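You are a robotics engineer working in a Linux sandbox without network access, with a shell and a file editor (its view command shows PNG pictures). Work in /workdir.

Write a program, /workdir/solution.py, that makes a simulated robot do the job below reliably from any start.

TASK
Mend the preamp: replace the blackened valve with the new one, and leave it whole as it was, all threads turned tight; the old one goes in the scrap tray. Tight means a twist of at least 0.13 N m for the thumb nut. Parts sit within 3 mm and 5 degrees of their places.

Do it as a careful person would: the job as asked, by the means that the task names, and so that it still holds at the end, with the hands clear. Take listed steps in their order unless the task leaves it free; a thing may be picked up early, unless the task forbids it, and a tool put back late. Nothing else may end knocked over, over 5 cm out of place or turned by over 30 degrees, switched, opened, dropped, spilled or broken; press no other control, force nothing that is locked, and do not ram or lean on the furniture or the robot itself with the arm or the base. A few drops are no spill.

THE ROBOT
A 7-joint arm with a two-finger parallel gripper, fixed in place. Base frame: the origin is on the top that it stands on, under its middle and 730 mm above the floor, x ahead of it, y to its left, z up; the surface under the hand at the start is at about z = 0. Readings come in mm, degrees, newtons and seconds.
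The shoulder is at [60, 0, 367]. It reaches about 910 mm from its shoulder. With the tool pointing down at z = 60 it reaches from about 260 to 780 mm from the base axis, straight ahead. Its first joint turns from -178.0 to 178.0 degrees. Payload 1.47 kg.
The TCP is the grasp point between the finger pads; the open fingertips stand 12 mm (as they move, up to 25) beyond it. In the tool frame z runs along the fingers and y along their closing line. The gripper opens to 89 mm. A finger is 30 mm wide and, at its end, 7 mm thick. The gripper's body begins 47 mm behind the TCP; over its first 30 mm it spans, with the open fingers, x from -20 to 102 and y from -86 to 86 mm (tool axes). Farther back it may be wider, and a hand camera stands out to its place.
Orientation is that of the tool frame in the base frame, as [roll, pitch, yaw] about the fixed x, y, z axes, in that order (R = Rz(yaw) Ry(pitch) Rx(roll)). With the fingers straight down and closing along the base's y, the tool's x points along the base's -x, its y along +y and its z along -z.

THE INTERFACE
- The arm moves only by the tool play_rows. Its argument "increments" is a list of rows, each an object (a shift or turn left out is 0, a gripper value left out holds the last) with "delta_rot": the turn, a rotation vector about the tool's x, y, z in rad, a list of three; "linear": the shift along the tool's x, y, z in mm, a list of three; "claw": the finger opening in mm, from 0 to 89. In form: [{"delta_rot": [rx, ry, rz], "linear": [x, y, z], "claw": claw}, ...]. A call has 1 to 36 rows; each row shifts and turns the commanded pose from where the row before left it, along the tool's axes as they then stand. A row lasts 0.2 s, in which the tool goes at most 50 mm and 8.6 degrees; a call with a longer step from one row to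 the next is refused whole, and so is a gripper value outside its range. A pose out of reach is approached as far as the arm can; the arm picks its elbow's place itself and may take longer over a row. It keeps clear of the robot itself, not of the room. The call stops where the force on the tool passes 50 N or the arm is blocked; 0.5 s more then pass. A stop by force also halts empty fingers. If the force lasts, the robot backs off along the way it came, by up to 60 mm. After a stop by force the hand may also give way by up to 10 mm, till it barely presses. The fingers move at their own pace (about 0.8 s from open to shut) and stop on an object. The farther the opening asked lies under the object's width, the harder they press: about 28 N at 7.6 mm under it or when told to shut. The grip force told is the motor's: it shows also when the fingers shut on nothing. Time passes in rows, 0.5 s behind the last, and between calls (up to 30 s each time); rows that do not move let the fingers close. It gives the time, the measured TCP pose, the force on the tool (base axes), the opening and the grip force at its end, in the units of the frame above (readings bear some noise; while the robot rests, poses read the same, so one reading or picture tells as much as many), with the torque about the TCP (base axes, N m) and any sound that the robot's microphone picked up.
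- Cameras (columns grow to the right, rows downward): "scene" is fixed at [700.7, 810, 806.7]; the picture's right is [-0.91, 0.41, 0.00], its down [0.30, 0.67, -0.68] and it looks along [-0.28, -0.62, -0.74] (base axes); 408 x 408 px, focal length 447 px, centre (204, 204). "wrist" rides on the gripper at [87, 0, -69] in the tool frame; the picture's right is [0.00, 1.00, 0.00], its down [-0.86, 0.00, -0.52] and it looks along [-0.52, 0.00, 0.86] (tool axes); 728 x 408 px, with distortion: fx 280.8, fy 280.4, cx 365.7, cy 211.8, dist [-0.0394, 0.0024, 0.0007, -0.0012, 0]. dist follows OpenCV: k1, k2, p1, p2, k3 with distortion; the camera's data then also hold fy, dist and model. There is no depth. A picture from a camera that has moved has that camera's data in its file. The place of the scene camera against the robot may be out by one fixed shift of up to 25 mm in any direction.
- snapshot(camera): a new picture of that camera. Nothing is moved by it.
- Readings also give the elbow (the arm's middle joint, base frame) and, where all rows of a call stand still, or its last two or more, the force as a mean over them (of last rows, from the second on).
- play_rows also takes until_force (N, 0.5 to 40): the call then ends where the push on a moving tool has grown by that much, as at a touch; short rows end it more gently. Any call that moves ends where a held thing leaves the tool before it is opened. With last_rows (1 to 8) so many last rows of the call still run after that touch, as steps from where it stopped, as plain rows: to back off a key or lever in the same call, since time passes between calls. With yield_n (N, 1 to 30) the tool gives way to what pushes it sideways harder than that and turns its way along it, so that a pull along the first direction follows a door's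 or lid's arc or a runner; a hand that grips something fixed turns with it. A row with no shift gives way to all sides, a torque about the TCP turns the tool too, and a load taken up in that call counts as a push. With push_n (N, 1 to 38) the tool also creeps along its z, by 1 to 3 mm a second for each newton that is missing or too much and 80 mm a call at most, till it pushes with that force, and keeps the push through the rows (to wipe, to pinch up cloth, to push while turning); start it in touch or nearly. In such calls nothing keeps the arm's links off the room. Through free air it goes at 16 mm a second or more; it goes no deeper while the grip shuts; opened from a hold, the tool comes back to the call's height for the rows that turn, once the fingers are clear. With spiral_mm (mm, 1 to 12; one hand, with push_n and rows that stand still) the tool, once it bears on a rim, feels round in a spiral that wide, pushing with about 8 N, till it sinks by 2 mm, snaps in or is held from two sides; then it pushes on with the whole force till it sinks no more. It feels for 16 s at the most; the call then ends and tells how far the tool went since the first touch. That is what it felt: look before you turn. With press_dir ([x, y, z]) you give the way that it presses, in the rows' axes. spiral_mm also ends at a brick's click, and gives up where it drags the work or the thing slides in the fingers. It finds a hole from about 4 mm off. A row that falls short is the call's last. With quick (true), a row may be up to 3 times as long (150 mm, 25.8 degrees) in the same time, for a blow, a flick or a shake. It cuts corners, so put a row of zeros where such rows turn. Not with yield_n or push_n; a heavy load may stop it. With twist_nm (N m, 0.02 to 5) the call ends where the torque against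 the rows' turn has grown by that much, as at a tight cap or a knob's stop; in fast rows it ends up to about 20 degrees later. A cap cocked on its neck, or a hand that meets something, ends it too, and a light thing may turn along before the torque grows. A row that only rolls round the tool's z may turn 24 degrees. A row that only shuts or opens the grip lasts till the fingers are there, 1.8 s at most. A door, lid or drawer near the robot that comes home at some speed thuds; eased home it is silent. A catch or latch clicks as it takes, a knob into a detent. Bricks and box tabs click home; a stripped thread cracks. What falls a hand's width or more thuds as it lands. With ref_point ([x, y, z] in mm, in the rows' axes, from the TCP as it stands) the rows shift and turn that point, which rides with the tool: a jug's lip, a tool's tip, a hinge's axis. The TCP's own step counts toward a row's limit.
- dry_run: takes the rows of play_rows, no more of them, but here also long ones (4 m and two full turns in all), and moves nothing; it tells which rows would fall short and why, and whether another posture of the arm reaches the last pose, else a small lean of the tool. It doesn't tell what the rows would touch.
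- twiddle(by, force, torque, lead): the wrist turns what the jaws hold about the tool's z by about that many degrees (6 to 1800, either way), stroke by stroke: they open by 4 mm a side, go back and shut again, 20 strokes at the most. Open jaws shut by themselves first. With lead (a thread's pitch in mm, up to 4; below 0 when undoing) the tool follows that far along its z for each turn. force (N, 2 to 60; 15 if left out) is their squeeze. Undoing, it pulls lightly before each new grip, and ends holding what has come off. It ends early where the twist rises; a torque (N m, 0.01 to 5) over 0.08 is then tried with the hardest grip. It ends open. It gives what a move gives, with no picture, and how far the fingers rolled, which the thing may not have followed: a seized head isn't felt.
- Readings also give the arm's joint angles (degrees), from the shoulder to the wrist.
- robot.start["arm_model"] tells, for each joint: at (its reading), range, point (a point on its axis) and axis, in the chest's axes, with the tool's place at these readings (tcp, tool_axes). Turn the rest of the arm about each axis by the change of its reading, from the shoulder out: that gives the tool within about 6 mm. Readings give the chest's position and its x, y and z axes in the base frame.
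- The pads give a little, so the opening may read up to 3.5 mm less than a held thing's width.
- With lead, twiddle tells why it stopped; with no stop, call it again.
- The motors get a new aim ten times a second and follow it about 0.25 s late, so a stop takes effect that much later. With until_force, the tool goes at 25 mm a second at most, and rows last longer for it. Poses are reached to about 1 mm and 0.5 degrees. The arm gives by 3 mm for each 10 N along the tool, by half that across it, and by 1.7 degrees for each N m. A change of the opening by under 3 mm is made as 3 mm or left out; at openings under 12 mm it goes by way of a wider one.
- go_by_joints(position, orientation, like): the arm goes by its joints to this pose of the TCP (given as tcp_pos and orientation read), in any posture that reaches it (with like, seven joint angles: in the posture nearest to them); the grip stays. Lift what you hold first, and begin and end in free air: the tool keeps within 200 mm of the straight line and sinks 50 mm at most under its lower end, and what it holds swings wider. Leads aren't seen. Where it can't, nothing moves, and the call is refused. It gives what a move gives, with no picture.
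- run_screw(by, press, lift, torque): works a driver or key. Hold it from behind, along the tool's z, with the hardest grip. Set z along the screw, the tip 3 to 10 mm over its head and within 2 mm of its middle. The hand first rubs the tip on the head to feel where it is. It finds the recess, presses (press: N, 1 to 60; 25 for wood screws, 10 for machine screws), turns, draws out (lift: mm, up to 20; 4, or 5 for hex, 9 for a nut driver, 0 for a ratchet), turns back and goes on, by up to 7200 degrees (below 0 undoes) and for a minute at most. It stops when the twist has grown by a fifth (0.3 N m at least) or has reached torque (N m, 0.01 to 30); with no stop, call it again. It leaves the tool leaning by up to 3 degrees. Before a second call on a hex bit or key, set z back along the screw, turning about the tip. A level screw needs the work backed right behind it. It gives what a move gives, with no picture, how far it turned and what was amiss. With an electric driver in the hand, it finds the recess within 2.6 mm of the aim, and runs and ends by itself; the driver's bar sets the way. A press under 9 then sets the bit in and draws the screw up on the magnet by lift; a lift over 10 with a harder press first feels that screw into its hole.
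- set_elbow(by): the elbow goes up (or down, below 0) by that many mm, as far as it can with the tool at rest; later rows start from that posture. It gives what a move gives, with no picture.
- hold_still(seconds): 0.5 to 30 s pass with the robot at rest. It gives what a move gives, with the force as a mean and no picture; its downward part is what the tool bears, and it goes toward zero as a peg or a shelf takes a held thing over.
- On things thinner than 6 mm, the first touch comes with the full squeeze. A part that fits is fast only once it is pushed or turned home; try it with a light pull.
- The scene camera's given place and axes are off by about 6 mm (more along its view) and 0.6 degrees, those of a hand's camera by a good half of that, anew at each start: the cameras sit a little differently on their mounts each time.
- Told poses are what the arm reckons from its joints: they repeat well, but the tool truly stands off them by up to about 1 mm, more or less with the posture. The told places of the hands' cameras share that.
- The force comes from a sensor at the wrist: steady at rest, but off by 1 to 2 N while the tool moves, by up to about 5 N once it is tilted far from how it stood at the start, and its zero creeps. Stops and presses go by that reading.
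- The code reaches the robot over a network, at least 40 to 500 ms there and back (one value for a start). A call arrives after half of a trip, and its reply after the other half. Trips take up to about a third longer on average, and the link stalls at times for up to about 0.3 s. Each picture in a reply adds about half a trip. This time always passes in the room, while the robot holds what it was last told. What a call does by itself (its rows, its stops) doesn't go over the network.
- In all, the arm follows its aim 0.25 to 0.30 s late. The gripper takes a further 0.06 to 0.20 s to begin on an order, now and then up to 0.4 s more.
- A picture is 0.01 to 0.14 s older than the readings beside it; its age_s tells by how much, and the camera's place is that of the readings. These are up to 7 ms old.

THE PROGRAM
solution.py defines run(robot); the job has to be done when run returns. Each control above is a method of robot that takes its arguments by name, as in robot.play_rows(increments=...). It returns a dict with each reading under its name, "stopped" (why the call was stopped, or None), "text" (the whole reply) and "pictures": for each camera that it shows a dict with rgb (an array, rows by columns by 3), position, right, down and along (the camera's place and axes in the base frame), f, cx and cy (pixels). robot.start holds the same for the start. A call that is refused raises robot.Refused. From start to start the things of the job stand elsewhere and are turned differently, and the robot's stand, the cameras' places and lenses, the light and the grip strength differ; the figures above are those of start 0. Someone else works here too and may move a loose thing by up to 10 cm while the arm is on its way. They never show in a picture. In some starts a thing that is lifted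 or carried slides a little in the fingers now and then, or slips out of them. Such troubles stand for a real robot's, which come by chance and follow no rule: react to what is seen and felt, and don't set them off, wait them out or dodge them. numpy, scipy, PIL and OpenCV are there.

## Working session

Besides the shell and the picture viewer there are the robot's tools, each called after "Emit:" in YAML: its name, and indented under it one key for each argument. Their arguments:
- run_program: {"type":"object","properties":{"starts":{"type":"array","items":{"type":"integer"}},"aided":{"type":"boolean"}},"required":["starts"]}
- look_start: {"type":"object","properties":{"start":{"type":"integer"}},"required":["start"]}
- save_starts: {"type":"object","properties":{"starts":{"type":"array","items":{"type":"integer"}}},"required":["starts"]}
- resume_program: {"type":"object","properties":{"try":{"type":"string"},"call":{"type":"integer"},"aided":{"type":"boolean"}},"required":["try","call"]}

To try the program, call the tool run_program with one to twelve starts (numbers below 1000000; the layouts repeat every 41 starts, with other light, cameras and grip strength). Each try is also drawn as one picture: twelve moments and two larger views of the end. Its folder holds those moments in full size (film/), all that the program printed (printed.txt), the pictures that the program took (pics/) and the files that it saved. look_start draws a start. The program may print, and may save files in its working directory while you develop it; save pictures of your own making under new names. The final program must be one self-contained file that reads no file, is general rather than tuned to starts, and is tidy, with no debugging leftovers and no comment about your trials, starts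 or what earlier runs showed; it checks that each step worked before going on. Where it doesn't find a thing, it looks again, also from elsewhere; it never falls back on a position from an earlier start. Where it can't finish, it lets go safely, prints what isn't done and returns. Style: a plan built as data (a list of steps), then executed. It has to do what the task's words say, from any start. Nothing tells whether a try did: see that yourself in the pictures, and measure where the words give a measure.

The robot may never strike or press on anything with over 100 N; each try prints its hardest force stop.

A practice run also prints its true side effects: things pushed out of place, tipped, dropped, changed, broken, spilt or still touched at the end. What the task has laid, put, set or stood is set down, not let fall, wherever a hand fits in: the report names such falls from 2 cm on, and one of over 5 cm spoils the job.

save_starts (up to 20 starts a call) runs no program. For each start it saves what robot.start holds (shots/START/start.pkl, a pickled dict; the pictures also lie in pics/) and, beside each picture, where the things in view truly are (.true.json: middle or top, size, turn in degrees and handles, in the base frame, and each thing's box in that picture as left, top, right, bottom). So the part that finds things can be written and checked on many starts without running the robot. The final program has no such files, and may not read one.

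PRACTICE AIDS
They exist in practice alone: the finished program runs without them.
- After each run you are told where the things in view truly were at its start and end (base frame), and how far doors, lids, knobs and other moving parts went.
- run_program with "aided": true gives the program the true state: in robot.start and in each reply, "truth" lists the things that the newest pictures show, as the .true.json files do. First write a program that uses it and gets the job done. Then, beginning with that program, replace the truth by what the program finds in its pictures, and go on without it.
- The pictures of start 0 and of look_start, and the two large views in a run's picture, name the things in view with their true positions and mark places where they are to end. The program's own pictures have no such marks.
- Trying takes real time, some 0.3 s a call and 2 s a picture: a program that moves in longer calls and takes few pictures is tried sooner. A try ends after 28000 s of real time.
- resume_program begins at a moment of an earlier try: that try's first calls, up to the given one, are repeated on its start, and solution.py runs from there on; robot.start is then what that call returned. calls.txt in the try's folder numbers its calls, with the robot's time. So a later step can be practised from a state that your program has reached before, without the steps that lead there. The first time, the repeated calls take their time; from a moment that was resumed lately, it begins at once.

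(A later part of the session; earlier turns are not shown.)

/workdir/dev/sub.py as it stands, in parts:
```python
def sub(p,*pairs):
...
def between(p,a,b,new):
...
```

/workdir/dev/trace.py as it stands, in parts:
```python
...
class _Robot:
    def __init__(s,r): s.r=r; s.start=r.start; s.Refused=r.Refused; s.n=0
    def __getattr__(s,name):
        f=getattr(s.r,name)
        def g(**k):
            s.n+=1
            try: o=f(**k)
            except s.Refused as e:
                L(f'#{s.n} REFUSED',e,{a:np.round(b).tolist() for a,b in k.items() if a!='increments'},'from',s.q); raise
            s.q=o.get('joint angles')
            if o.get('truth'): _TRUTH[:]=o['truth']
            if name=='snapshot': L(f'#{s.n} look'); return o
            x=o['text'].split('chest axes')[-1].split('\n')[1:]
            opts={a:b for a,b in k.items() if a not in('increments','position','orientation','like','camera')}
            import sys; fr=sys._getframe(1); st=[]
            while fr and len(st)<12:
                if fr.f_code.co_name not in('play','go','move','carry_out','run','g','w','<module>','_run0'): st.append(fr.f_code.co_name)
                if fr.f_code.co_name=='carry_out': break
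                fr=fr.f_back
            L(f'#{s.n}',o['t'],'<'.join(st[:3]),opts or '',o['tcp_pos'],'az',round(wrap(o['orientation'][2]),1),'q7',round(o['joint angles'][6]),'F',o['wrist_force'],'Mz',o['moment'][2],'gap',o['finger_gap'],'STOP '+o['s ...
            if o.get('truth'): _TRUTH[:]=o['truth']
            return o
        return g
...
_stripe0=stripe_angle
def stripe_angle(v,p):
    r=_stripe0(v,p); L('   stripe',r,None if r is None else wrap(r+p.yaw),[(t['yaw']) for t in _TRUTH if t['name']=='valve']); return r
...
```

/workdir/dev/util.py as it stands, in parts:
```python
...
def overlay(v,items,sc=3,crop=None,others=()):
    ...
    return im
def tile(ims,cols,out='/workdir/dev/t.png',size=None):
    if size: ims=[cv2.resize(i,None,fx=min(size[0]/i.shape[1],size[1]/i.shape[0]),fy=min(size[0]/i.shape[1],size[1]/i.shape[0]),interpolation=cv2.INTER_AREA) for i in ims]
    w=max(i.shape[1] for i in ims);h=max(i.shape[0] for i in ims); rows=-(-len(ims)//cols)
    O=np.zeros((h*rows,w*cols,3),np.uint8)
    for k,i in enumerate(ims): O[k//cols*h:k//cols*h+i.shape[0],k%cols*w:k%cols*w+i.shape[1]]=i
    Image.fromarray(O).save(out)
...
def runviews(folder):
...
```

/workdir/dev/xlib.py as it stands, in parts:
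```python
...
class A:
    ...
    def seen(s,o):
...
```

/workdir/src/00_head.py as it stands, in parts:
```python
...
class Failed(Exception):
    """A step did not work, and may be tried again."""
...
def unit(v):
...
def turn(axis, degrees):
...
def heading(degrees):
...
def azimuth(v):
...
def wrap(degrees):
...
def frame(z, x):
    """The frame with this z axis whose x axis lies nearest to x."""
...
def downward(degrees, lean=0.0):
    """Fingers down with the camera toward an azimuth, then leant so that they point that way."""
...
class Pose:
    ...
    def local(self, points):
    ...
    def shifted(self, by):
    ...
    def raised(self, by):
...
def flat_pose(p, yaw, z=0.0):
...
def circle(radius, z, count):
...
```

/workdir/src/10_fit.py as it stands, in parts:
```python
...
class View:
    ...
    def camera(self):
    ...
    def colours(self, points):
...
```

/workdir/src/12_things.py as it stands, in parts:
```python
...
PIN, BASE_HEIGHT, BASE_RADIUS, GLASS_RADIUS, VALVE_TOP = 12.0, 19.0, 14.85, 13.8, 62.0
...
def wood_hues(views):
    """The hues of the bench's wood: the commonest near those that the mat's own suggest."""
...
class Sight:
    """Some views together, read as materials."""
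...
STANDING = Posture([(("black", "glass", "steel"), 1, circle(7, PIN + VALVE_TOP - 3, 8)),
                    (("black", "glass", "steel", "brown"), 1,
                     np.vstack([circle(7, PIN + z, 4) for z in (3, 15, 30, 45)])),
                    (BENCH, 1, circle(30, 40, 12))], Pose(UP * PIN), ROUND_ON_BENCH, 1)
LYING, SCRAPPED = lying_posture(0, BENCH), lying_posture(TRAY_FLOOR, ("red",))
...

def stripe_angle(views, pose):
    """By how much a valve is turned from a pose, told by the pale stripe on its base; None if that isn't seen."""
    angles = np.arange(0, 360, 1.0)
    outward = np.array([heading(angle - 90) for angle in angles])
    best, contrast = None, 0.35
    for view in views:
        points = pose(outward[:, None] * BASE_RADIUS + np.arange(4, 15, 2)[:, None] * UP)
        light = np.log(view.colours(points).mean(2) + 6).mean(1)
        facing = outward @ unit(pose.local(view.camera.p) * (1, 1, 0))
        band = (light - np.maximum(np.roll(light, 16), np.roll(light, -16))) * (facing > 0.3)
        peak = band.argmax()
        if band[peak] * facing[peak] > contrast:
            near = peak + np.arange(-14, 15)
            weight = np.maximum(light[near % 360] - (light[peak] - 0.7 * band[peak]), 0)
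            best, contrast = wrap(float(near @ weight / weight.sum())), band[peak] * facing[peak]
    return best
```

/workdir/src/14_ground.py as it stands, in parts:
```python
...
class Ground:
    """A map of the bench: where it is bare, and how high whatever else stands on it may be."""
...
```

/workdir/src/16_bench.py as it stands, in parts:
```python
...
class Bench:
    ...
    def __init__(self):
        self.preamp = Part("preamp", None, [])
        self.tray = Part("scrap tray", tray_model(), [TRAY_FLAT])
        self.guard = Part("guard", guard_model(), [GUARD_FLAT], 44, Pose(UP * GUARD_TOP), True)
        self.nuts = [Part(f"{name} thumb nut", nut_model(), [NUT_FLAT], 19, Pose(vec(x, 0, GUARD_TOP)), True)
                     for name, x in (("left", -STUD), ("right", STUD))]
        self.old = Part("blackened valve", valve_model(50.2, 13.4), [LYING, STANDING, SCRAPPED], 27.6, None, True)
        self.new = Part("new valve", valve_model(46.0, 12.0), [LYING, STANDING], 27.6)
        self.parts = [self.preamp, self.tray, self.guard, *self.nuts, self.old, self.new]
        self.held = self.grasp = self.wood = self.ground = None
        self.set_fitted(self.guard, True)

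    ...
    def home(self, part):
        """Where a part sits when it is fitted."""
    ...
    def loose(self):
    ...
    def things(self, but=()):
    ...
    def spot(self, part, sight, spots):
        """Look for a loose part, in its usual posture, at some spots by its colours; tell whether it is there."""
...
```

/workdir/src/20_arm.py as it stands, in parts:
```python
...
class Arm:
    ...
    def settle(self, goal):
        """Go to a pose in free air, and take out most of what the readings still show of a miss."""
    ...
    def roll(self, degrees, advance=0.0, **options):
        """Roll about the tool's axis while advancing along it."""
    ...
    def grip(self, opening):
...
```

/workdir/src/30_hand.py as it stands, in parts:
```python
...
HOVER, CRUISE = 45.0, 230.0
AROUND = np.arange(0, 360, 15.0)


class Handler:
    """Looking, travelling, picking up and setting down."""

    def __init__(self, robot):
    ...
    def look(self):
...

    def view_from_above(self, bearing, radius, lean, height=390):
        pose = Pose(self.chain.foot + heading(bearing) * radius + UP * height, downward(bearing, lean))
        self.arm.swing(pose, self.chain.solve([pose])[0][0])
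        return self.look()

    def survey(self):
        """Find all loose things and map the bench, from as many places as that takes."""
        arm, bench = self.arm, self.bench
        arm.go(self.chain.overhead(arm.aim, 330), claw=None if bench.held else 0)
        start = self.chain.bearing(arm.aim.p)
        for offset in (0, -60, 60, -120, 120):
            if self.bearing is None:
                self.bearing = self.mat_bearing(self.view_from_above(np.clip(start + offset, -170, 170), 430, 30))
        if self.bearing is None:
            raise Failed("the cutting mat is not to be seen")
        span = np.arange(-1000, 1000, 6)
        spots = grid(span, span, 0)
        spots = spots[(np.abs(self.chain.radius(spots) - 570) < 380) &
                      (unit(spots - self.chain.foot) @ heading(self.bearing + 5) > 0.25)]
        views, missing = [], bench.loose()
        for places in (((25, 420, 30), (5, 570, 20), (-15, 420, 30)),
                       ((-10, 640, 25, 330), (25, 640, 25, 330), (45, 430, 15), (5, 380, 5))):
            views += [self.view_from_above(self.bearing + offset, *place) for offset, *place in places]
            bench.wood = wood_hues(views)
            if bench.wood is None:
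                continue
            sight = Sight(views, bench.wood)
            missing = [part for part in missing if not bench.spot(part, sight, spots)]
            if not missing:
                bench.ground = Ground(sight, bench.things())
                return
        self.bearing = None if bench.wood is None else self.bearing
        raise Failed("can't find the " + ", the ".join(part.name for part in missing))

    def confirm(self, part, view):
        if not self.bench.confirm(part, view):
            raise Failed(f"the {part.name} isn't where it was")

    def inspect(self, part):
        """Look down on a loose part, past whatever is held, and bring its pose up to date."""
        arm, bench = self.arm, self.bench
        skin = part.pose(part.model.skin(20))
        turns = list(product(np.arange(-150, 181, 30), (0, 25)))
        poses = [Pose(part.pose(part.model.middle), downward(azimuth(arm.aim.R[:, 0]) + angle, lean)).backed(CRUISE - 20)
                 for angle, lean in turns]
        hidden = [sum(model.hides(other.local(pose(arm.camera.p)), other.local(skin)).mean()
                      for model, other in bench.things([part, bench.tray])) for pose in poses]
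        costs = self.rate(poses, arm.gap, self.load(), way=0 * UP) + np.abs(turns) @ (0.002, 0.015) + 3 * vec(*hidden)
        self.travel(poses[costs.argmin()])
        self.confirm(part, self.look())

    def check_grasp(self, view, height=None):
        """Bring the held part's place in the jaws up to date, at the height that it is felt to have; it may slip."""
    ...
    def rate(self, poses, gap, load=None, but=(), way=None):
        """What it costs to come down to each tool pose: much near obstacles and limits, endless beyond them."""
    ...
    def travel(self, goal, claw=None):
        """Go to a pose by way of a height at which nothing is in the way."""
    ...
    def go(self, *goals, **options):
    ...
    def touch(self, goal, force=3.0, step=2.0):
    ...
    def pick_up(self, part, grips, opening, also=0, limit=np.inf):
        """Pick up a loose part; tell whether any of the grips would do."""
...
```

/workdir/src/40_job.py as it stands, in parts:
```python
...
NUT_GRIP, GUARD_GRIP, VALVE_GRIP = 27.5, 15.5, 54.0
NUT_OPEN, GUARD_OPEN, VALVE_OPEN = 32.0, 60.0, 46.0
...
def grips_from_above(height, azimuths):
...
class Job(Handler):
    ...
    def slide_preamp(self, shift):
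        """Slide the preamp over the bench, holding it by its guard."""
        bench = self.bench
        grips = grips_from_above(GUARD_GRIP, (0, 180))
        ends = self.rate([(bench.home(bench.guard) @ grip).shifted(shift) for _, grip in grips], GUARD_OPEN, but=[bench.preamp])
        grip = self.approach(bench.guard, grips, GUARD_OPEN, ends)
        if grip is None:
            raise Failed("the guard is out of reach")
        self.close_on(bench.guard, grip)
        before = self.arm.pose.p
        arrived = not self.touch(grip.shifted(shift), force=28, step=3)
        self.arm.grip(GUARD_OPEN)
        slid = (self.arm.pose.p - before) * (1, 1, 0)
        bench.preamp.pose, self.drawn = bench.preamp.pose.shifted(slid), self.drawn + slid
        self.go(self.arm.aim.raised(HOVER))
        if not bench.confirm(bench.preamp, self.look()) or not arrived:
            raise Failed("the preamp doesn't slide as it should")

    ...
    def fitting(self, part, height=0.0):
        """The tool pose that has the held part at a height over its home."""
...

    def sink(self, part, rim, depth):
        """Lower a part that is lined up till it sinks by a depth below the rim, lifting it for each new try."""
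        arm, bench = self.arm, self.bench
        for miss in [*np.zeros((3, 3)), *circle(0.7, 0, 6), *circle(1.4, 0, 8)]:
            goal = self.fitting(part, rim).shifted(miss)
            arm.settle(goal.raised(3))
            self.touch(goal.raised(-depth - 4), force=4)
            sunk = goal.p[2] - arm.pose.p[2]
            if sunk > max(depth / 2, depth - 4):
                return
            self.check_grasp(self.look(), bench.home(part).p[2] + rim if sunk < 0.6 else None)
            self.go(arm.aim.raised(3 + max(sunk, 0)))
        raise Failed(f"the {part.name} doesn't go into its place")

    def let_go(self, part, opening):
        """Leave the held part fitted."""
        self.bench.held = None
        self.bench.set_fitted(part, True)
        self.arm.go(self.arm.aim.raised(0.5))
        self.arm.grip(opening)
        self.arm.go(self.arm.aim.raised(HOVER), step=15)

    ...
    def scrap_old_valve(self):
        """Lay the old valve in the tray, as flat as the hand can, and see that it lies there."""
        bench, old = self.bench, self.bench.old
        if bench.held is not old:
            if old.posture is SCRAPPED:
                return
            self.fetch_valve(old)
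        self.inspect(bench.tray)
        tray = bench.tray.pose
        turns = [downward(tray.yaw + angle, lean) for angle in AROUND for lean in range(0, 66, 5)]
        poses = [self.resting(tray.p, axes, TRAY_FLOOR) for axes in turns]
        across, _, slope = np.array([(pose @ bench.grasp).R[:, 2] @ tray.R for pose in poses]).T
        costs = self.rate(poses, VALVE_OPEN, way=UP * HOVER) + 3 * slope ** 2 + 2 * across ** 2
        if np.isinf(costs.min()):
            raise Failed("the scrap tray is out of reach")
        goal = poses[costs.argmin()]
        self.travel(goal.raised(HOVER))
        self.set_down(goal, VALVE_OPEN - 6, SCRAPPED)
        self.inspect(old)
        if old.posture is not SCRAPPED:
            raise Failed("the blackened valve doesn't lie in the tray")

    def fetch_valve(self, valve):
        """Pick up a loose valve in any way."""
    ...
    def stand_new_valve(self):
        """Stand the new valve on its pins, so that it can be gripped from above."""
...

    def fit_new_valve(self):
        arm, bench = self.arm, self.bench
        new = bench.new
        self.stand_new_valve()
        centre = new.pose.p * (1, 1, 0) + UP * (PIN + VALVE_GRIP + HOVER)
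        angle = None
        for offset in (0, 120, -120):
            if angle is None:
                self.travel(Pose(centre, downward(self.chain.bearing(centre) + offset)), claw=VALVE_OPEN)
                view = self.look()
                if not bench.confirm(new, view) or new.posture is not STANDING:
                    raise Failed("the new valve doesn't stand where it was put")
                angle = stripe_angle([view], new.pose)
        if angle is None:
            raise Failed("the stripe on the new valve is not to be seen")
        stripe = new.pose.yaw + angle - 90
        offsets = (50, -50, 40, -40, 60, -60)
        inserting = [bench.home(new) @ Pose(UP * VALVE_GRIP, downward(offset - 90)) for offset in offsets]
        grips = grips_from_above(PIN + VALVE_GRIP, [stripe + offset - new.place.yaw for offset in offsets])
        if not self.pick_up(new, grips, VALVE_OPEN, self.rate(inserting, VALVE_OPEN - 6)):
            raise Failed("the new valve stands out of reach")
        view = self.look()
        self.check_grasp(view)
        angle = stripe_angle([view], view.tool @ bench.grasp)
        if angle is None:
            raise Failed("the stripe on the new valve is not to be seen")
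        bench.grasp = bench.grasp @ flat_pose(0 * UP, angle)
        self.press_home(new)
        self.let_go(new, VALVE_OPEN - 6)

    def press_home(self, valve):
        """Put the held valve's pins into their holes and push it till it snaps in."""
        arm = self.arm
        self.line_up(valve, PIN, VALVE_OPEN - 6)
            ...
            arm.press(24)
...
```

```bash
cd /workdir; cat > /tmp/e2.py <<'E'
import sys; sys.path.insert(0,'/workdir/dev')
from sub import *
between('src/30_hand.py','        views, missing = [], bench.loose()','    def inspect(self','''        views, missing = [], bench.loose()
        for places in SURVEYS:
            views += [self.view_from_above(self.bearing + offset, *place) for offset, *place in places]
            bench.wood = wood_hues(views)
            if bench.wood is None:
                continue
            sight = Sight(views, bench.wood)
            missing = [part for part in missing if not (part.pose and bench.confirm(part, sight, spots))]
            missing = [part for part in missing
                       if (part.pose and places is not SURVEYS[-1]) or not bench.spot(part, sight, spots)]
            if not missing:
                bench.ground = Ground(sight, bench.things())
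                return
        self.bearing = None if bench.wood is None else self.bearing
        raise Failed("can't find the " + ", the ".join(part.name for part in missing))

    def confirm(self, part, view):
        if not self.bench.confirm(part, Sight([view], self.bench.wood)):
            raise Failed(f"the {part.name} isn't where it was")

''')
sub('src/30_hand.py','''AROUND = np.arange(0, 360, 15.0)
''','''AROUND = np.arange(0, 360, 15.0)

# Rounds of views over the bench: bearing from the mat's, radius, lean and height.
SURVEYS = (((25, 420, 30, 390), (5, 570, 20, 390), (-15, 420, 30, 390)),
           ((-10, 640, 25, 330), (25, 640, 25, 330), (45, 430, 15, 390), (5, 380, 5, 390)))
''','lean, height=390):','lean, height):','170), 430, 30))','170), 430, 30, 390))')
sub('src/16_bench.py','''[LYING, STANDING], 27.6)''','''[LYING, STANDING, SCRAPPED], 27.6)''')
sub('src/40_job.py','''        if not bench.confirm(bench.preamp, self.look()) or not arrived:
''','''        self.confirm(bench.preamp, self.look())
        if not arrived:
''','''            raise Failed("the blackened valve doesn't lie in the tray")
''','''            raise Failed("the blackened valve doesn't lie in the tray")
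        old.postures = [SCRAPPED]
''')
between('src/40_job.py','    def fit_new_valve(self)','    def press_home(','''    def find_stripe(self, valve):
        """The azimuth of a standing valve's stripe, from a view that faces it."""
        centre = valve.pose.p * (1, 1, 0) + UP * (PIN + VALVE_GRIP + HOVER)
        bearing, offset = self.chain.bearing(centre), 0.0
        for _ in range(7):
            self.travel(Pose(centre, downward(bearing + np.clip(offset, -155, 155))), claw=VALVE_OPEN)
            view = self.look()
            self.confirm(valve, view)
            if valve.posture is not STANDING:
                raise Failed(f"the {valve.name} has fallen over")
            centre = vec(*valve.pose.p[:2], centre[2])
            angle = stripe_angle(view, valve.pose)
            if angle is None:
                offset = wrap(offset + 75)
                continue
            stripe = valve.pose.yaw + angle - 90
            if abs(wrap(stripe - azimuth(view.camera.p - centre))) < 30:
                return stripe
            offset = wrap(stripe - bearing)
        raise Failed(f"the stripe on the {valve.name} is not to be seen")

    def fit_new_valve(self):
        """Grip the standing valve with its stripe in the camera's sight, and put it in with that toward the mark."""
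        bench, new = self.bench, self.bench.new
        self.stand_new_valve()
        new.pose = flat_pose(new.pose.p, self.find_stripe(new) + 90, PIN)
        offsets = vec(40, -40, 50, -50, 60, -60)
        grips = grips_from_above(PIN + VALVE_GRIP, offsets - 90)
        inserting = self.rate([bench.home(new) @ grip.raised(-PIN) for _, grip in grips], VALVE_OPEN - 6)
        before = new.pose.p
        if not self.pick_up(new, grips, VALVE_OPEN, inserting + np.abs(offsets) / 20):
            raise Failed("the new valve stands out of reach")
        view = self.look()
        self.check_grasp(view)
        angle = stripe_angle(view, view.tool @ bench.grasp)
        if angle is None and np.linalg.norm(new.pose.p - before) > 5:
            raise Failed("the new valve was moved, and its stripe is out of sight")
        bench.grasp = bench.grasp @ flat_pose(0 * UP, angle or 0)
        self.press_home(new)
        self.let_go(new, VALVE_OPEN - 6)

''')
between('src/12_things.py','def stripe_angle(',None,'''def stripe_angle(view, pose):
    """By how much a valve is turned from a pose, told by the pale stripe on its base; None if that isn't seen."""
    outward = circle(1, 0, 360) @ turn("z", 90)
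    points = pose(outward[:, None] * BASE_RADIUS + np.arange(4, 15, 2)[:, None] * UP)
    light = np.log(view.colours(points).mean(2) + 6).mean(1)
    facing = outward @ unit(pose.local(view.camera.p) * (1, 1, 0))
    band = (light - np.maximum(np.roll(light, 16), np.roll(light, -16))) * (facing > 0.5)
    peak = band.argmax()
    if band[peak] * facing[peak] < 0.35:
        return None
    near = peak + np.arange(-14, 15)
    weight = np.maximum(light[near % 360] - (light[peak] - 0.7 * band[peak]), 0)
    return wrap(float(near @ weight / weight.sum()))


''')
between('src/40_job.py','    def sink(self, part','    def let_go(','''    def sink(self, part, rim, depth):
        """Lower a part that is lined up till it sinks by a depth below the rim, lifting it for each new try."""
        arm, bench = self.arm, self.bench
        for miss in [*np.zeros((3, 3)), *circle(0.7, 0, 6), *circle(1.4, 0, 8)]:
            goal = self.fitting(part, rim).shifted(miss)
            arm.settle(goal.raised(3))
            self.touch(goal.raised(-depth - 4), force=4)
            if 1 < goal.p[2] - arm.pose.p[2] < depth - 1.5:
                self.touch(goal.raised(-depth - 4), force=8)
            sunk = goal.p[2] - arm.pose.p[2]
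            if sunk > depth - 1.5:
                return
            self.check_grasp(self.look(), bench.home(part).p[2] + rim if sunk < 0.6 else None)
            self.go(arm.aim.raised(3 + max(sunk, 0)))
        raise Failed(f"the {part.name} doesn't go into its place")

''')
E
python /tmp/e2.py; grep -n 'bench.confirm\|stripe_angle\|arm.play\|rest=' src/*.py; python - <<'E'
exec(open('/workdir/dev/util.py').read())
print((circle(1,0,360)@turn('z',90))[[0,90]], heading(-90), heading(0))
E
sed -i "s/^def stripe_angle(v,p):/def stripe_angle(v,p):/; s/    def __getattr__(s,name):/    def __getattr__(s,name):/; s/if name=='snapshot': L(f'#{s.n} look'); return o/if name=='snapshot': L(f'#{s.n} look'); return o\n            if name=='hold_still': return o/" dev/trace.py; dev/mk.sh 3
```

```text
src/12_things.py:229:def stripe_angle(view, pose):
src/20_arm.py:106:    def move(self, *goals, step=40.0, rest=0, **options):
src/30_hand.py:60:            missing = [part for part in missing if not (part.pose and bench.confirm(part, sight, spots))]
src/30_hand.py:70:        if not self.bench.confirm(part, Sight([view], self.bench.wood)):
src/40_job.py:161:                arm.go(seat.raised(4), step=2, rest=2)
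src/40_job.py:385:            angle = stripe_angle(view, valve.pose)
src/40_job.py:408:        angle = stripe_angle(view, view.tool @ bench.grasp)
[[ 0. -1.  0.]
 [ 1.  0.  0.]] [ 0. -1.  0.] [1. 0. 0.]
```

Emit:
run_program:
  starts: [0,1,2,3,5,7]
  aided: true

```text
start 0: the program ran to its end; ended at 881 s after 459 calls; force stops 0; side effects: none; picture: runs/034_start0/film.png
truly, at the start (base frame, mm): valve preamp middle [554.0, 371.0, 58.0], turned -114.0 degrees; valve guard middle [538.0, 379.0, 100.0], turned -114.0 degrees; valve middle [550.0, 406.0, 61.0], turned -114.0 degrees; valve middle [405.0, 238.0, 15.0], turned 122.0 degrees; thumb nut middle [570.0, 454.0, 112.0], turned -114.0 degrees; thumb nut middle [505.0, 304.0, 112.0], turned -114.0 degrees; blackened valve middle [526.0, 351.0, 61.0], turned -114.0 degrees; scrap tray top [498.0, 67.0, 4.0], turned 67.0 degrees
truly, at the end (base frame, mm): valve preamp middle [554.0, 371.0, 58.0], turned -114.0 degrees; valve guard middle [538.0, 378.0, 100.0], turned -113.0 degrees; valve middle [549.0, 406.0, 61.0], turned -114.0 degrees; valve middle [526.0, 352.0, 61.0], turned -114.0 degrees; thumb nut middle [570.0, 454.0, 112.0], turned 107.0 degrees; thumb nut middle [505.0, 304.0, 112.0], turned 21.0 degrees; blackened valve middle [490.0, 88.0, 19.0], turned -111.0 degrees; scrap tray top [498.0, 67.0, 4.0], turned 67.0 degrees; valve block middle [716.0, 225.0, 10.0], turned -135.0 degrees; scrap tray middle [498.0, 67.0, 13.0], turned 67.0 degrees; preamp leaflet middle [726.0, -43.0, 133.0], turned -129.0 degrees; noise module middle [424.0, -109.0, 26.0], turned -138.0 degrees
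Trying to screw on the left thumb nut: the jaws missed the left thumb nut.
The preamp is mended.

start 1: the program ran to its end; ended at 812 s after 470 calls; force stops 0; side effects: none; picture: runs/034_start1/film.png
truly, at the start (base frame, mm): valve preamp middle [451.0, 250.0, 58.0], turned -146.0 degrees; valve guard middle [441.0, 265.0, 100.0], turned -146.0 degrees; valve middle [466.0, 281.0, 61.0], turned -146.0 degrees; valve middle [572.0, 70.0, 15.0], turned -62.0 degrees; thumb nut middle [510.0, 310.0, 112.0], turned -146.0 degrees; thumb nut middle [373.0, 219.0, 112.0], turned -146.0 degrees; blackened valve middle [416.0, 248.0, 61.0], turned -146.0 degrees; scrap tray top [495.0, -35.0, 4.0], turned -135.0 degrees; noise module middle [424.0, -109.0, 26.0], turned -138.0 degrees; scrap tray middle [495.0, -35.0, 13.0], turned -135.0 degrees; preamp leaflet middle [719.0, -93.0, 133.0], turned -134.0 degrees; modular synth case middle [245.0, -175.0, 22.0], turned -135.0 degrees; modular synth leaflet middle [406.0, -420.0, 133.0], turned -135.0 degrees
truly, at the end (base frame, mm): valve preamp middle [451.0, 250.0, 58.0], turned -146.0 degrees; valve guard middle [442.0, 265.0, 100.0], turned -146.0 degrees; valve middle [466.0, 281.0, 61.0], turned -146.0 degrees; valve middle [416.0, 248.0, 61.0], turned -146.0 degrees; thumb nut middle [509.0, 310.0, 112.0], turned 129.0 degrees; thumb nut middle [373.0, 219.0, 112.0], turned 99.0 degrees; blackened valve middle [498.0, -31.0, 19.0], turned 36.0 degrees; scrap tray top [495.0, -35.0, 4.0], turned -135.0 degrees; scrap tray middle [495.0, -35.0, 13.0], turned -135.0 degrees; noise module middle [424.0, -109.0, 26.0], turned -138.0 degrees; valve block middle [716.0,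 225.0, 10.0], turned -135.0 degrees; modular synth case middle [245.0, -175.0, 22.0], turned -135.0 degrees
Trying to put the guard back: the place of the guard is out of reach.
The preamp is mended.

start 2: the program ran to its end; ended at 781 s after 452 calls; force stops 0; side effects: none; picture: runs/034_start2/film.png
truly, at the start (base frame, mm): valve preamp middle [518.0, 317.0, 58.0], turned -142.0 degrees; valve guard middle [507.0, 332.0, 100.0], turned -142.0 degrees; valve middle [531.0, 350.0, 61.0], turned -142.0 degrees; valve middle [601.0, 225.0, 15.0], turned -133.0 degrees; thumb nut middle [572.0, 382.0, 112.0], turned -142.0 degrees; thumb nut middle [442.0, 281.0, 112.0], turned -142.0 degrees; blackened valve middle [483.0, 313.0, 61.0], turned -142.0 degrees; scrap tray top [530.0, 71.0, 4.0], turned -135.0 degrees; scrap tray middle [530.0, 71.0, 13.0], turned -135.0 degrees; noise module middle [460.0, -3.0, 26.0], turned -138.0 degrees; valve block middle [751.0, 331.0, 10.0], turned -135.0 degrees
truly, at the end (base frame, mm): valve preamp middle [518.0, 318.0, 58.0], turned -142.0 degrees; valve guard middle [507.0, 332.0, 101.0], turned -142.0 degrees; valve middle [531.0, 350.0, 61.0], turned -142.0 degrees; valve middle [483.0, 316.0, 67.0], turned -142.0 degrees; thumb nut middle [422.0, 233.0, 7.0], turned 128.0 degrees; thumb nut middle [645.0, 119.0, 7.0], turned 40.0 degrees; blackened valve middle [523.0, 58.0, 19.0], turned 44.0 degrees; scrap tray top [530.0, 70.0, 4.0], turned -134.0 degrees; noise module middle [460.0, -3.0, 26.0], turned -138.0 degrees; scrap tray middle [530.0, 70.0, 13.0], turned -134.0 degrees; preamp leaflet middle [772.0, 26.0, 133.0], turned -135.0 degrees; modular synth case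 middle [281.0, -68.0, 22.0], turned -135.0 degrees
Trying to fit the new valve: the new valve doesn't go home.
Trying to screw on the left thumb nut: the jaws missed the left thumb nut.
Trying to screw on the left thumb nut: the left thumb nut lies out of reach.
Trying to screw on the left thumb nut: the left thumb nut lies out of reach.
Not done: screw on the left thumb nut; screw on the right thumb nut; slide the preamp back.

start 3: the program ran to its end; ended at 1089 s after 558 calls; force stops 0; side effects: none; picture: runs/034_start3/film.png
truly, at the start (base frame, mm): valve preamp middle [521.0, 310.0, 58.0], turned -123.0 degrees; valve guard middle [506.0, 320.0, 100.0], turned -123.0 degrees; valve middle [523.0, 345.0, 61.0], turned -123.0 degrees; valve middle [662.0, 189.0, 15.0], turned 52.0 degrees; thumb nut middle [551.0, 389.0, 112.0], turned -123.0 degrees; thumb nut middle [461.0, 252.0, 112.0], turned -123.0 degrees; blackened valve middle [490.0, 295.0, 61.0], turned -123.0 degrees; scrap tray top [566.0, 36.0, 4.0], turned -135.0 degrees
truly, at the end (base frame, mm): valve preamp middle [521.0, 310.0, 58.0], turned -123.0 degrees; valve guard middle [507.0, 320.0, 100.0], turned -123.0 degrees; valve middle [523.0, 345.0, 61.0], turned -123.0 degrees; valve middle [490.0, 296.0, 61.0], turned -123.0 degrees; thumb nut middle [551.0, 389.0, 112.0], turned 129.0 degrees; thumb nut middle [461.0, 252.0, 112.0], turned -127.0 degrees; blackened valve middle [556.0, 42.0, 19.0], turned -145.0 degrees; scrap tray top [566.0, 36.0, 4.0], turned -135.0 degrees; scrap tray middle [566.0, 36.0, 13.0], turned -135.0 degrees; noise module middle [495.0, -38.0, 26.0], turned -138.0 degrees; valve block middle [786.0, 296.0, 10.0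], turned -135.0 degrees; modular synth case middle [316.0, -104.0, 22.0], turned -135.0 degrees; preamp leaflet middle [783.0, -20.0, 133.0], turned -136.0 degrees
Trying to put the guard back: the guard meets no rim.
The preamp is mended.

start 5: the program ran to its end; ended at 278 s after 154 calls; force stops 0; side effects: preamp guard is still touched; picture: runs/034_start5/film.png
truly, at the start (base frame, mm): valve preamp middle [612.0, 388.0, 58.0], turned -111.0 degrees; valve guard middle [595.0, 395.0, 100.0], turned -111.0 degrees; valve middle [605.0, 423.0, 61.0], turned -111.0 degrees; valve middle [750.0, 200.0, 15.0], turned -69.0 degrees; thumb nut middle [623.0, 471.0, 112.0], turned -111.0 degrees; thumb nut middle [566.0, 318.0, 112.0], turned -111.0 degrees; blackened valve middle [584.0, 367.0, 61.0], turned -111.0 degrees; scrap tray top [632.0, 142.0, 4.0], turned 33.0 degrees; scrap tray middle [632.0, 142.0, 13.0], turned 33.0 degrees; noise module middle [530.0, -3.0, 26.0], turned -138.0 degrees
truly, at the end (base frame, mm): valve preamp middle [586.0, 375.0, 58.0], turned -110.0 degrees; valve guard middle [570.0, 381.0, 187.0], turned -110.0 degrees; valve middle [580.0, 410.0, 61.0], turned -110.0 degrees; valve middle [750.0, 200.0, 15.0], turned -69.0 degrees; thumb nut middle [449.0, 301.0, 7.0], turned 119.0 degrees; thumb nut middle [465.0, 225.0, 7.0], turned 76.0 degrees; blackened valve middle [559.0, 353.0, 61.0], turned -110.0 degrees; scrap tray top [632.0, 142.0, 4.0], turned 33.0 degrees; scrap tray middle [632.0, 142.0, 13.0], turned 33.0 degrees; valve block middle [822.0, 331.0, 10.0], turned -135.0 degrees; preamp leaflet middle [838.0, 72.0, 133.0], turned -133.0 degrees; noise module middle [530.0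, -3.0, 26.0], turned -138.0 degrees
Trying to take off the guard: there is no room to set the guard down.
Trying to take off the guard: there is no room to set the guard down.
Trying to take off the guard: there is no room to set the guard down.
Not done: take off the guard; tell which valve is blackened; pull the blackened valve; lay the blackened valve in the scrap tray; fit the new valve; put the guard back; screw on the left thumb nut; screw on the right thumb nut; slide the preamp back.

start 7: the program ran to its end; ended at 546 s after 323 calls; force stops 0; side effects: none; picture: runs/034_start7/film.png
truly, at the start (base frame, mm): valve preamp middle [364.0, 92.0, 58.0], turned -115.0 degrees; valve guard middle [348.0, 99.0, 100.0], turned -115.0 degrees; valve middle [361.0, 127.0, 61.0], turned -115.0 degrees; valve middle [508.0, 270.0, 15.0], turned 103.0 degrees; thumb nut middle [383.0, 174.0, 112.0], turned -115.0 degrees; thumb nut middle [314.0, 25.0, 112.0], turned -115.0 degrees; blackened valve middle [335.0, 72.0, 61.0], turned -115.0 degrees; scrap tray top [495.0, -35.0, 4.0], turned -135.0 degrees; noise module middle [424.0, -109.0, 26.0], turned -138.0 degrees; scrap tray middle [495.0, -35.0, 13.0], turned -135.0 degrees; preamp leaflet middle [720.0, -82.0, 133.0], turned -135.0 degrees; modular synth case middle [245.0, -175.0, 22.0], turned -135.0 degrees; modular synth leaflet middle [406.0, -420.0, 133.0], turned -135.0 degrees
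truly, at the end (base frame, mm): valve preamp middle [364.0, 92.0, 58.0], turned -115.0 degrees; valve guard middle [684.0, 161.0, 5.0], turned -40.0 degrees; valve middle [360.0, 127.0, 61.0], turned -115.0 degrees; valve middle [335.0, 73.0, 61.0], turned -115.0 degrees; thumb nut middle [541.0, 91.0, 7.0], turned 77.0 degrees; thumb nut middle [584.0, 46.0, 7.0], turned 102.0 degrees; blackened valve middle [486.0, -34.0, 19.0], turned 89.0 degrees; scrap tray top [495.0, -35.0, 4.0], turned -135.0 degrees; scrap tray middle [495.0, -35.0, 13.0], turned -135.0 degrees; noise module middle [424.0, -109.0, 26.0], turned -138.0 degrees; preamp leaflet middle [720.0, -82.0, 133.0], turned -135.0 degrees
Trying to put the guard back: the guard slipped out of the jaws.
Trying to put the guard back: the guard lies out of reach.
Trying to put the guard back: the guard lies out of reach.
Not done: put the guard back; screw on the left thumb nut; screw on the right thumb nut; slide the preamp back.
```

```bash
cd /workdir; W=210 dev/ctx 034 2 "doesn't go home" 34 0 | grep -v 'travel<\|look$\|settle'; echo ...;  sed -n "/doesn't go home/,/== put the guard/p" runs/034_start2/trace.txt | grep 'press\|grasp\|stripe\|let_go\|touch<line' | sed -e 's/, /,/g' -e 's/  */ /g'| cut -c1-190
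```

```text
#255 436.80 touch<touch<line_up uf3.0 [485.9,315.3,102.2] az 86.10 q7 -48 F [-0.6,0.0,0.5] Mz 0.02 gap 27.70 STOP touch@9
 best(5) 100 match 0.56 moved [-0.25 0.73 0. ] [-0.08 -0.07 -0. ]
 best(25) 100 match 0.67 moved [ -1.24 -11.59 1.26] [ 9.64 -8.54 -0. ]
 grasp [-12.15 -0.34 51.88] [-170.36 8.56 -130.89] vs home [ 5.7 9.75 13.26]
#258 438.90 line_up<press_home<fit_new_valve [484.9,314.7,105.0] az 86.10 q7 -48 F [-0.6,-0.3,-0.2] Mz 0.02 gap 27.70 
#262 442.70 touch<touch<press_home uf3.0 [483.3,314.6,100.5] az 86.10 q7 -63 F [-0.2,0.2,3.1] Mz 0.00 gap 27.70 
#263 459.60 press<press_home<fit_new_valve {'push_n': 24,'spiral_mm': 3} [484.5,312.8,99.7] az 86.30 q7 -63 F [-0.8,0.3,8.3] Mz 0.00 gap 27.70 
#264 461.20 press_home<fit_new_valve [483.1,311.6,107.8] az 85.60 q7 -61 F [-0.4,-0.7,0.5] Mz 0.00 gap 27.70 
 best(25) 100 match 0.72 moved [0.05 0.2 0.39] [-0.07 -0.09 -0.12]
 grasp [-11.86 -0.31 51.54] [-170.42 8.63 -130.76] vs home
#270 466.50 touch<touch<press_home uf3.0 [483.7,314.4,100.3] az 85.60 q7 -61 F [0.0,-0.1,1.6] Mz 0.00 gap 27.70 STOP touch@4
#271 483.60 press<press_home<fit_new_valve {'push_n': 24,'spiral_mm': 3} [483.1,313.8,99.6] az 84.90 q7 -60 F [0.2,-1.0,7.6] Mz -0.02 gap 27.70 
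#272 485.20 press_home<fit_new_valve [479.9,313.4,106.9] az 86.90 q7 -61 F [-0.4,-0.6,0.7] Mz 0.00 gap 27.70 
 best(25) 100 match 0.73 moved [ 0.39 -1.29 6.33] [0.04 0.03 0.05]
 grasp [-11.74 0.13 45.08] [-170.39 8.6 -130.82] vs home
#278 490.10 touch<touch<press_home uf3.0 [483.6,317.5,101.5] az 87.70 q7 -62 F [-0.4,-0.5,1.4] Mz 0.01 gap 27.70 STOP touch@3
#279 507.20 press<press_home<fit_new_valve {'push_n': 24,'spiral_mm': 3} [483.4,320.7,101.3] az 88.70 q7 -62 F [-1.8,-1.7,10.1] Mz 0.01 gap 27.70 
#280 508.60 press_home<fit_new_valve [482.3,320.0,108.8] az 85.10 q7 -58 F [-0.3,-0.6,0.4] Mz 0.01 gap 27.70 
 best(25) 100 match 0.65 moved [ 0.13 -0.61 -0.97] [-0.02 -0.01 -0.02]
 best(86) 100 match 0.86 moved [ 1.21 14.52 -4.76] [-12.09 10.74 0.04]
 grasp [ 1.43 0.08 52.93] [ 177.45 -2.09 -131.52] vs home
 FAILED the new valve doesn't go home
...
 grasp [19.38 0.11 48.01] [-179.97 40.47 -0.01] vs home
#350 630.90 travel<find_stripe<fit_new_valve [587.2,178.0,180.1] az -44.90 q7 40 F [-2.1,-1.5,1.1] Mz -0.23 gap 50.40 
#351 632.50 swing<travel<find_stripe [554.9,209.7,179.9] az 23.10 q7 0 F [-1.1,-0.6,-0.2] Mz 0.01 gap 50.00 
#352 633.50 grip<travel<find_stripe [555.1,209.9,180.1] az 23.00 q7 0 F [-0.7,-0.2,0.1] Mz 0.01 gap 46.10 
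 stripe -154.35 160.76 [-142.0,162.0]
#356 639.20 travel<find_stripe<fit_new_valve [555.0,209.8,179.3] az 23.00 q7 0 F [-0.9,-0.2,-0.3] Mz 0.01 gap 46.10 
#357 641.00 swing<travel<find_stripe [555.5,209.0,179.4] az 70.80 q7 -47 F [-1.1,-0.3,0.2] Mz 0.01 gap 46.10 
 stripe -153.15 161.96 [-142.0,162.0]
 grasp [-1.04 0.19 55.14] [179.97 -0.02 -49.96] vs home
 stripe -3.86 158.11 [-142.0,162.0]
#373 662.10 travel<line_up<press_home [555.0,207.8,178.9] az 112.00 q7 -89 F [-1.0,-0.4,-0.9] Mz 0.02 gap 27.70 
 grasp [ 0.46 0.03 52.14] [179.95 -0.03 -46.11] vs home
#378 668.80 line_up<press_home<fit_new_valve [483.4,316.6,111.8] az 171.60 q7 -133 F [-0.5,0.1,-0.2] Mz 0.02 gap 27.70 
#379 670.90 touch<touch<line_up {'until_force': 3.0} [484.3,316.9,101.8] az 171.60 q7 -133 F [-0.9,-0.2,0.7] Mz 0.02 gap 27.70 STOP stopped in row 7: the force on the tool changed by as much
 grasp [ 0.33 -0.02 52.24] [179.97 -0. -46.11] vs home [-2.33 -1.33 12. ]
#382 672.80 line_up<press_home<fit_new_valve [483.4,316.1,104.6] az 171.60 q7 -133 F [-0.6,-0.3,-0.4] Mz 0.01 gap 27.70 
#383 673.60 settle<press_home<fit_new_valve [483.2,314.3,104.8] az 171.60 q7 -133 F [-0.9,-0.5,-0.4] Mz 0.01 gap 27.70 
#384 675.20 touch<touch<press_home {'until_force': 3.0} [483.8,314.3,100.6] az 171.60 q7 -133 F [-0.8,0.1,0.5] Mz 0.01 gap 27.70 STOP stopped in row 4: the force on the tool changed by as mu
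#385 685.20 press<press_home<fit_new_valve {'push_n': 24,'spiral_mm': 3} [479.0,313.1,95.7] az 169.90 q7 -131 F [-0.7,-0.4,1.8] Mz 0.05 gap 27.70 STOP stopped in row 4: it sank and bears aga
#386 686.80 press_home<fit_new_valve [478.5,312.6,107.4] az 171.40 q7 -133 F [-0.9,-0.3,-0.5] Mz 0.01 gap 27.70 
 grasp [-3.89 0.34 55.2 ] [179.91 -0.06 -46.11] vs home
#389 688.80 settle<press_home<fit_new_valve [478.8,314.8,107.2] az 171.40 q7 -132 F [-0.9,-0.3,-0.3] Mz 0.02 gap 27.70 
#390 690.20 touch<touch<press_home {'until_force': 3.0} [478.5,314.8,101.7] az 171.40 q7 -132 F [-1.0,-0.4,-0.7] Mz 0.02 gap 27.70 
#391 701.60 press<press_home<fit_new_valve {'push_n': 24,'spiral_mm': 3} [484.7,319.1,94.6] az 170.00 q7 -129 F [-1.4,-1.2,1.2] Mz 0.01 gap 27.70 STOP stopped in row 4: it sank and bears aga
#392 702.40 let_go<fit_new_valve [484.8,319.1,94.6] az 170.00 q7 -129 F [-0.8,-0.6,0.1] Mz 0.01 gap 27.70 
#393 703.60 grip<let_go<fit_new_valve [484.7,319.1,94.5] az 170.00 q7 -129 F [-1.0,-0.2,-0.3] Mz 0.02 gap 40.30 
#394 705.00 let_go<fit_new_valve [484.7,318.8,139.1] az 169.90 q7 -129 F [-1.2,-0.5,-0.4] Mz 0.02 gap 40.30 
```

```bash
cd /workdir; for s in 0 1 3 7; do echo "-- $s"; sed -n "/== fit the new/,/== put the guard/p" runs/034_start$s/trace.txt | grep -A100 stripe | grep 'press<\|grasp\|stripe\|touch<line\|touch<press\|best' | tail -12| sed -e 's/, /,/g' -e 's/  */ /g' -e 's/<fit_new_valve//' -e 's/stopped in row .: the force.*//' -e "s/{.*}//"| cut -c1-150; done;  W=210 dev/ctx 034 2 "doesn't go home" 50 0 | grep -v 'travel<\|look$\|settle' | head -12
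```

```text
-- 0
 stripe -12.99 121.99 [-114.0,122.0]
 best(15) 100 match 0.83 moved [-3.06 -0.33 0.11] [ 0. 0. -0.]
 best(1) 100 match 0.93 moved [ 0.29 -0.33 1.5 ] [ 0.04 0.06 -0. ]
 grasp [ 0.28 0.28 52.58] [-179.96 -0.06 -129.99] vs home
 stripe 1.84 123.83 [-114.0,122.0]
 best(2) 100 match 0.95 moved [ 0.25 -0.55 -4.11] [-0.05 -0.05 0. ]
 grasp [-0.32 0.29 56.7 ] [ 180. -0. -131.83] vs home
#255 492.20 touch<touch<line_up  [528.4,351.8,104.7] az 114.30 q7 -76 F [0.0,-0.3,0.2] Mz 0.00 gap 27.30 STOP 
 best(1) 100 match 0.86 moved [ 0.01 -0.01 -0. ] [-0.02 -0.03 0. ]
 grasp [-0.33 0.3 56.66] [ 179.98 0.02 -131.83] vs home [-2.12 1.91 12. ]
#260 497.50 touch<touch<press_home  [526.1,350.5,103.4] az 114.30 q7 -76 F [0.2,-0.5,0.1] Mz 0.00 gap 27.30 STOP 
#261 503.20 press<press_home  [527.1,351.3,92.8] az 113.00 q7 -75 F [-0.4,-1.2,0.9] Mz -0.01 gap 27.30 STOP stopped in row 4: it sank and bears again,
-- 1
 stripe -9.31 -54.11 [-146.0,-53.0]
 best(1) 100 match 0.89 moved [-0.26 1.18 -0.02] [ 0. -0. 0.]
 best(1) 100 match 0.91 moved [-0.22 -0.44 1.93] [-0.06 0.07 -0. ]
 grasp [ 0.45 0.11 51.69] [179.86 -0.01 -49.88] vs home
 stripe -0.04 -54.15 [-146.0,-53.0]
 best(1) 100 match 0.95 moved [ 0.59 -0.35 -0.73] [ 0.04 -0.06 0. ]
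 grasp [-0.21 -0.06 52.42] [179.9 0.05 -49.85] vs home
#248 434.50 touch<touch<line_up  [416.6,250.4,101.7] az 163.70 q7 -128 F [-0.4,-0.2,0.7] Mz 0.00 gap 27.50 STOP 
 best(1) 100 match 0.90 moved [ 0.67 -0.07 0. ] [-0.01 -0.02 0. ]
 grasp [-0.87 0.07 53.39] [179.89 0.07 -49.85] vs home [-1.97 -0.75 12. ]
#253 439.20 touch<touch<press_home  [416.0,248.9,100.4] az 163.70 q7 -128 F [0.6,-0.4,1.1] Mz -0.01 gap 27.50 STOP 
#254 442.80 press<press_home  [416.9,249.0,89.7] az 162.90 q7 -127 F [-0.5,-0.6,0.6] Mz 0.01 gap 27.50 STOP stopped in row 4: it sank and bears again,
-- 3
 stripe -9.11 -69.00 [-69.0]
 best(15) 100 match 0.84 moved [ 1.9 -0.8 -0.08] [ 0. -0. -0.]
 best(25) 100 match 0.79 moved [ 1.52 -0.43 -1.3 ] [-0. -0. -0.]
 grasp [-1. 0.09 54.87] [-179.93 0.06 -129.9 ] vs home
 stripe 3.11 -65.88 [-69.0]
 best(25) 100 match 0.83 moved [-0.13 1.12 -2.78] [-0.08 -0.08 -0. ]
 grasp [ 0.1 0.23 57.66] [ 179.99 0.14 -133.01] vs home
#267 541.30 touch<touch<line_up  [491.6,295.3,106.1] az 103.70 q7 -70 F [0.0,-0.1,0.0] Mz -0.01 gap 27.20 STOP 
 best(5) 100 match 0.70 moved [ 0. -0.17 -0. ] [-0.08 -0.07 -0. ]
 grasp [-0.06 0.19 57.78] [ 179.91 0.22 -133.01] vs home [-1.93 2.1 12. ]
#272 547.10 touch<touch<press_home  [489.2,294.8,104.7] az 103.70 q7 -70 F [0.5,-0.4,-0.5] Mz 0.00 gap 27.20 STOP 
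#273 551.10 press<press_home  [490.2,294.9,94.3] az 102.50 q7 -69 F [-0.8,-1.1,0.8] Mz 0.01 gap 27.20 STOP stopped in row 4: it sank and bears again,o
-- 7
 stripe 2.91 -67.09 [-115.0,-69.0]
 best(8) 100 match 0.86 moved [ 0.08 -0.07 -0.03] [-0.09 -0.09 -0. ]
 grasp [-0.69 -0.13 53.97] [ 179.89 0.26 -132.91] vs home
#268 456.90 touch<touch<line_up  [336.7,74.2,102.0] az 112.20 q7 -97 F [-0.1,0.5,2.9] Mz 0.00 gap 27.50 STOP 
 best(5) 100 match 0.68 moved [-0.07 0.23 -0. ] [-0.07 -0.08 0. ]
 grasp [-0.45 -0.1 53.44] [ 179.83 0.33 -132.91] vs home [-2.17 1.79 12. ]
#275 462.70 touch<touch<press_home  [334.2,73.0,100.7] az 112.20 q7 -97 F [-0.4,-0.7,0.8] Mz 0.03 gap 27.50 STOP 
#276 479.60 press<press_home  [335.8,72.2,93.8] az 112.90 q7 -99 F [-3.9,-0.5,8.3] Mz -0.18 gap 27.50 
 best(25) 100 match 0.78 moved [-0.09 -0.27 -0.21] [-0.14 -0.15 -0. ]
 grasp [-0.67 -0.29 53.65] [ 179.68 0.48 -132.91] vs home
#283 486.40 touch<touch<press_home  [334.4,73.5,100.5] az 111.20 q7 -96 F [0.3,0.4,-0.9] Mz -0.01 gap 27.50 STOP 
#284 491.00 press<press_home  [334.5,71.6,88.4] az 112.40 q7 -99 F [0.2,0.5,0.7] Mz -0.03 gap 27.50 STOP stopped in row 4: it sank and bears again,or 
 hold [ 0.11 -0. 54.13] [ 180. -0. -129.84]
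#245 421.30 pick_up<fit_new_valve [372.4,225.8,76.2] az -4.20 q7 42 F [-0.4,-0.2,-0.3] Mz 0.01 gap 27.70 
#246 422.20 pick_up<fit_new_valve [371.9,226.2,111.1] az -4.20 q7 41 F [-0.6,-0.3,-0.3] Mz 0.02 gap 27.70 
 best(1) 100 match 0.90 moved [0.3 0. 1.2] [-0.04 -0.03 0. ]
 grasp [ 0.41 -0.03 52.92] [ 179.96 0.03 -129.84] vs home
 stripe 1.76 127.40 [-142.0,125.0]
#251 431.90 touch<touch<travel uf10 [483.6,313.9,127.2] az 86.10 q7 -48 F [-0.5,-0.1,-0.2] Mz 0.02 gap 27.70 
 best(25) 100 match 0.82 moved [ 0.05 -0.92 -2.2 ] [-0.03 -0.04 -0. ]
 grasp [-0.5 0.08 55.13] [ 179.93 0.06 -131.6 ] vs home
 fit 236 match 0.89 moved [-0.07 0.08 1.09] [ 0.11 0.04 -0.16]
 seen preamp True [506.96 332.71 1.09] -142.29 err [-0. 0.5] true z 58.0 yaw -142.0 tilt 0
#254 434.30 line_up<press_home<fit_new_valve [485.1,314.9,114.2] az 86.00 q7 -48 F [-0.6,-0.2,-0.1] Mz 0.02 gap 27.70 
```

```bash
cd /workdir; cat > dev/q2.py <<'E'
exec(open('/workdir/dev/util.py').read())
ims=[]
for f,ns in (('034_start2',(243,254,257)),('034_start2',(372,381,388))):
    V=runviews('/workdir/runs/'+f)
    for n in ns:
        n=min(V,key=lambda k:abs(k-n)); v=V[n]; print(n)
        g=Pose(vec(0.4,0,52.2),frame(-UP,vec(1,0,0)))
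        ims.append(overlay(v,[(v.held,v.tool@g)],3,(300,130,430,300)))
tile(ims,3)
E
python dev/q2.py
```

```text
241Traceback (most recent call last):
  File "/workdir/dev/q2.py", line 8, in <module>
    ims.append(overlay(v,[(v.held,v.tool@g)],3,(300,130,430,300)))
               ~~~~~~~^^^^^^^^^^^^^^^^^^^^^^^^^^^^^^^^^^^^^^^^^^^
  File "<string>", line 15, in overlay
AttributeError: 'NoneType' object has no attribute 'edges'
```

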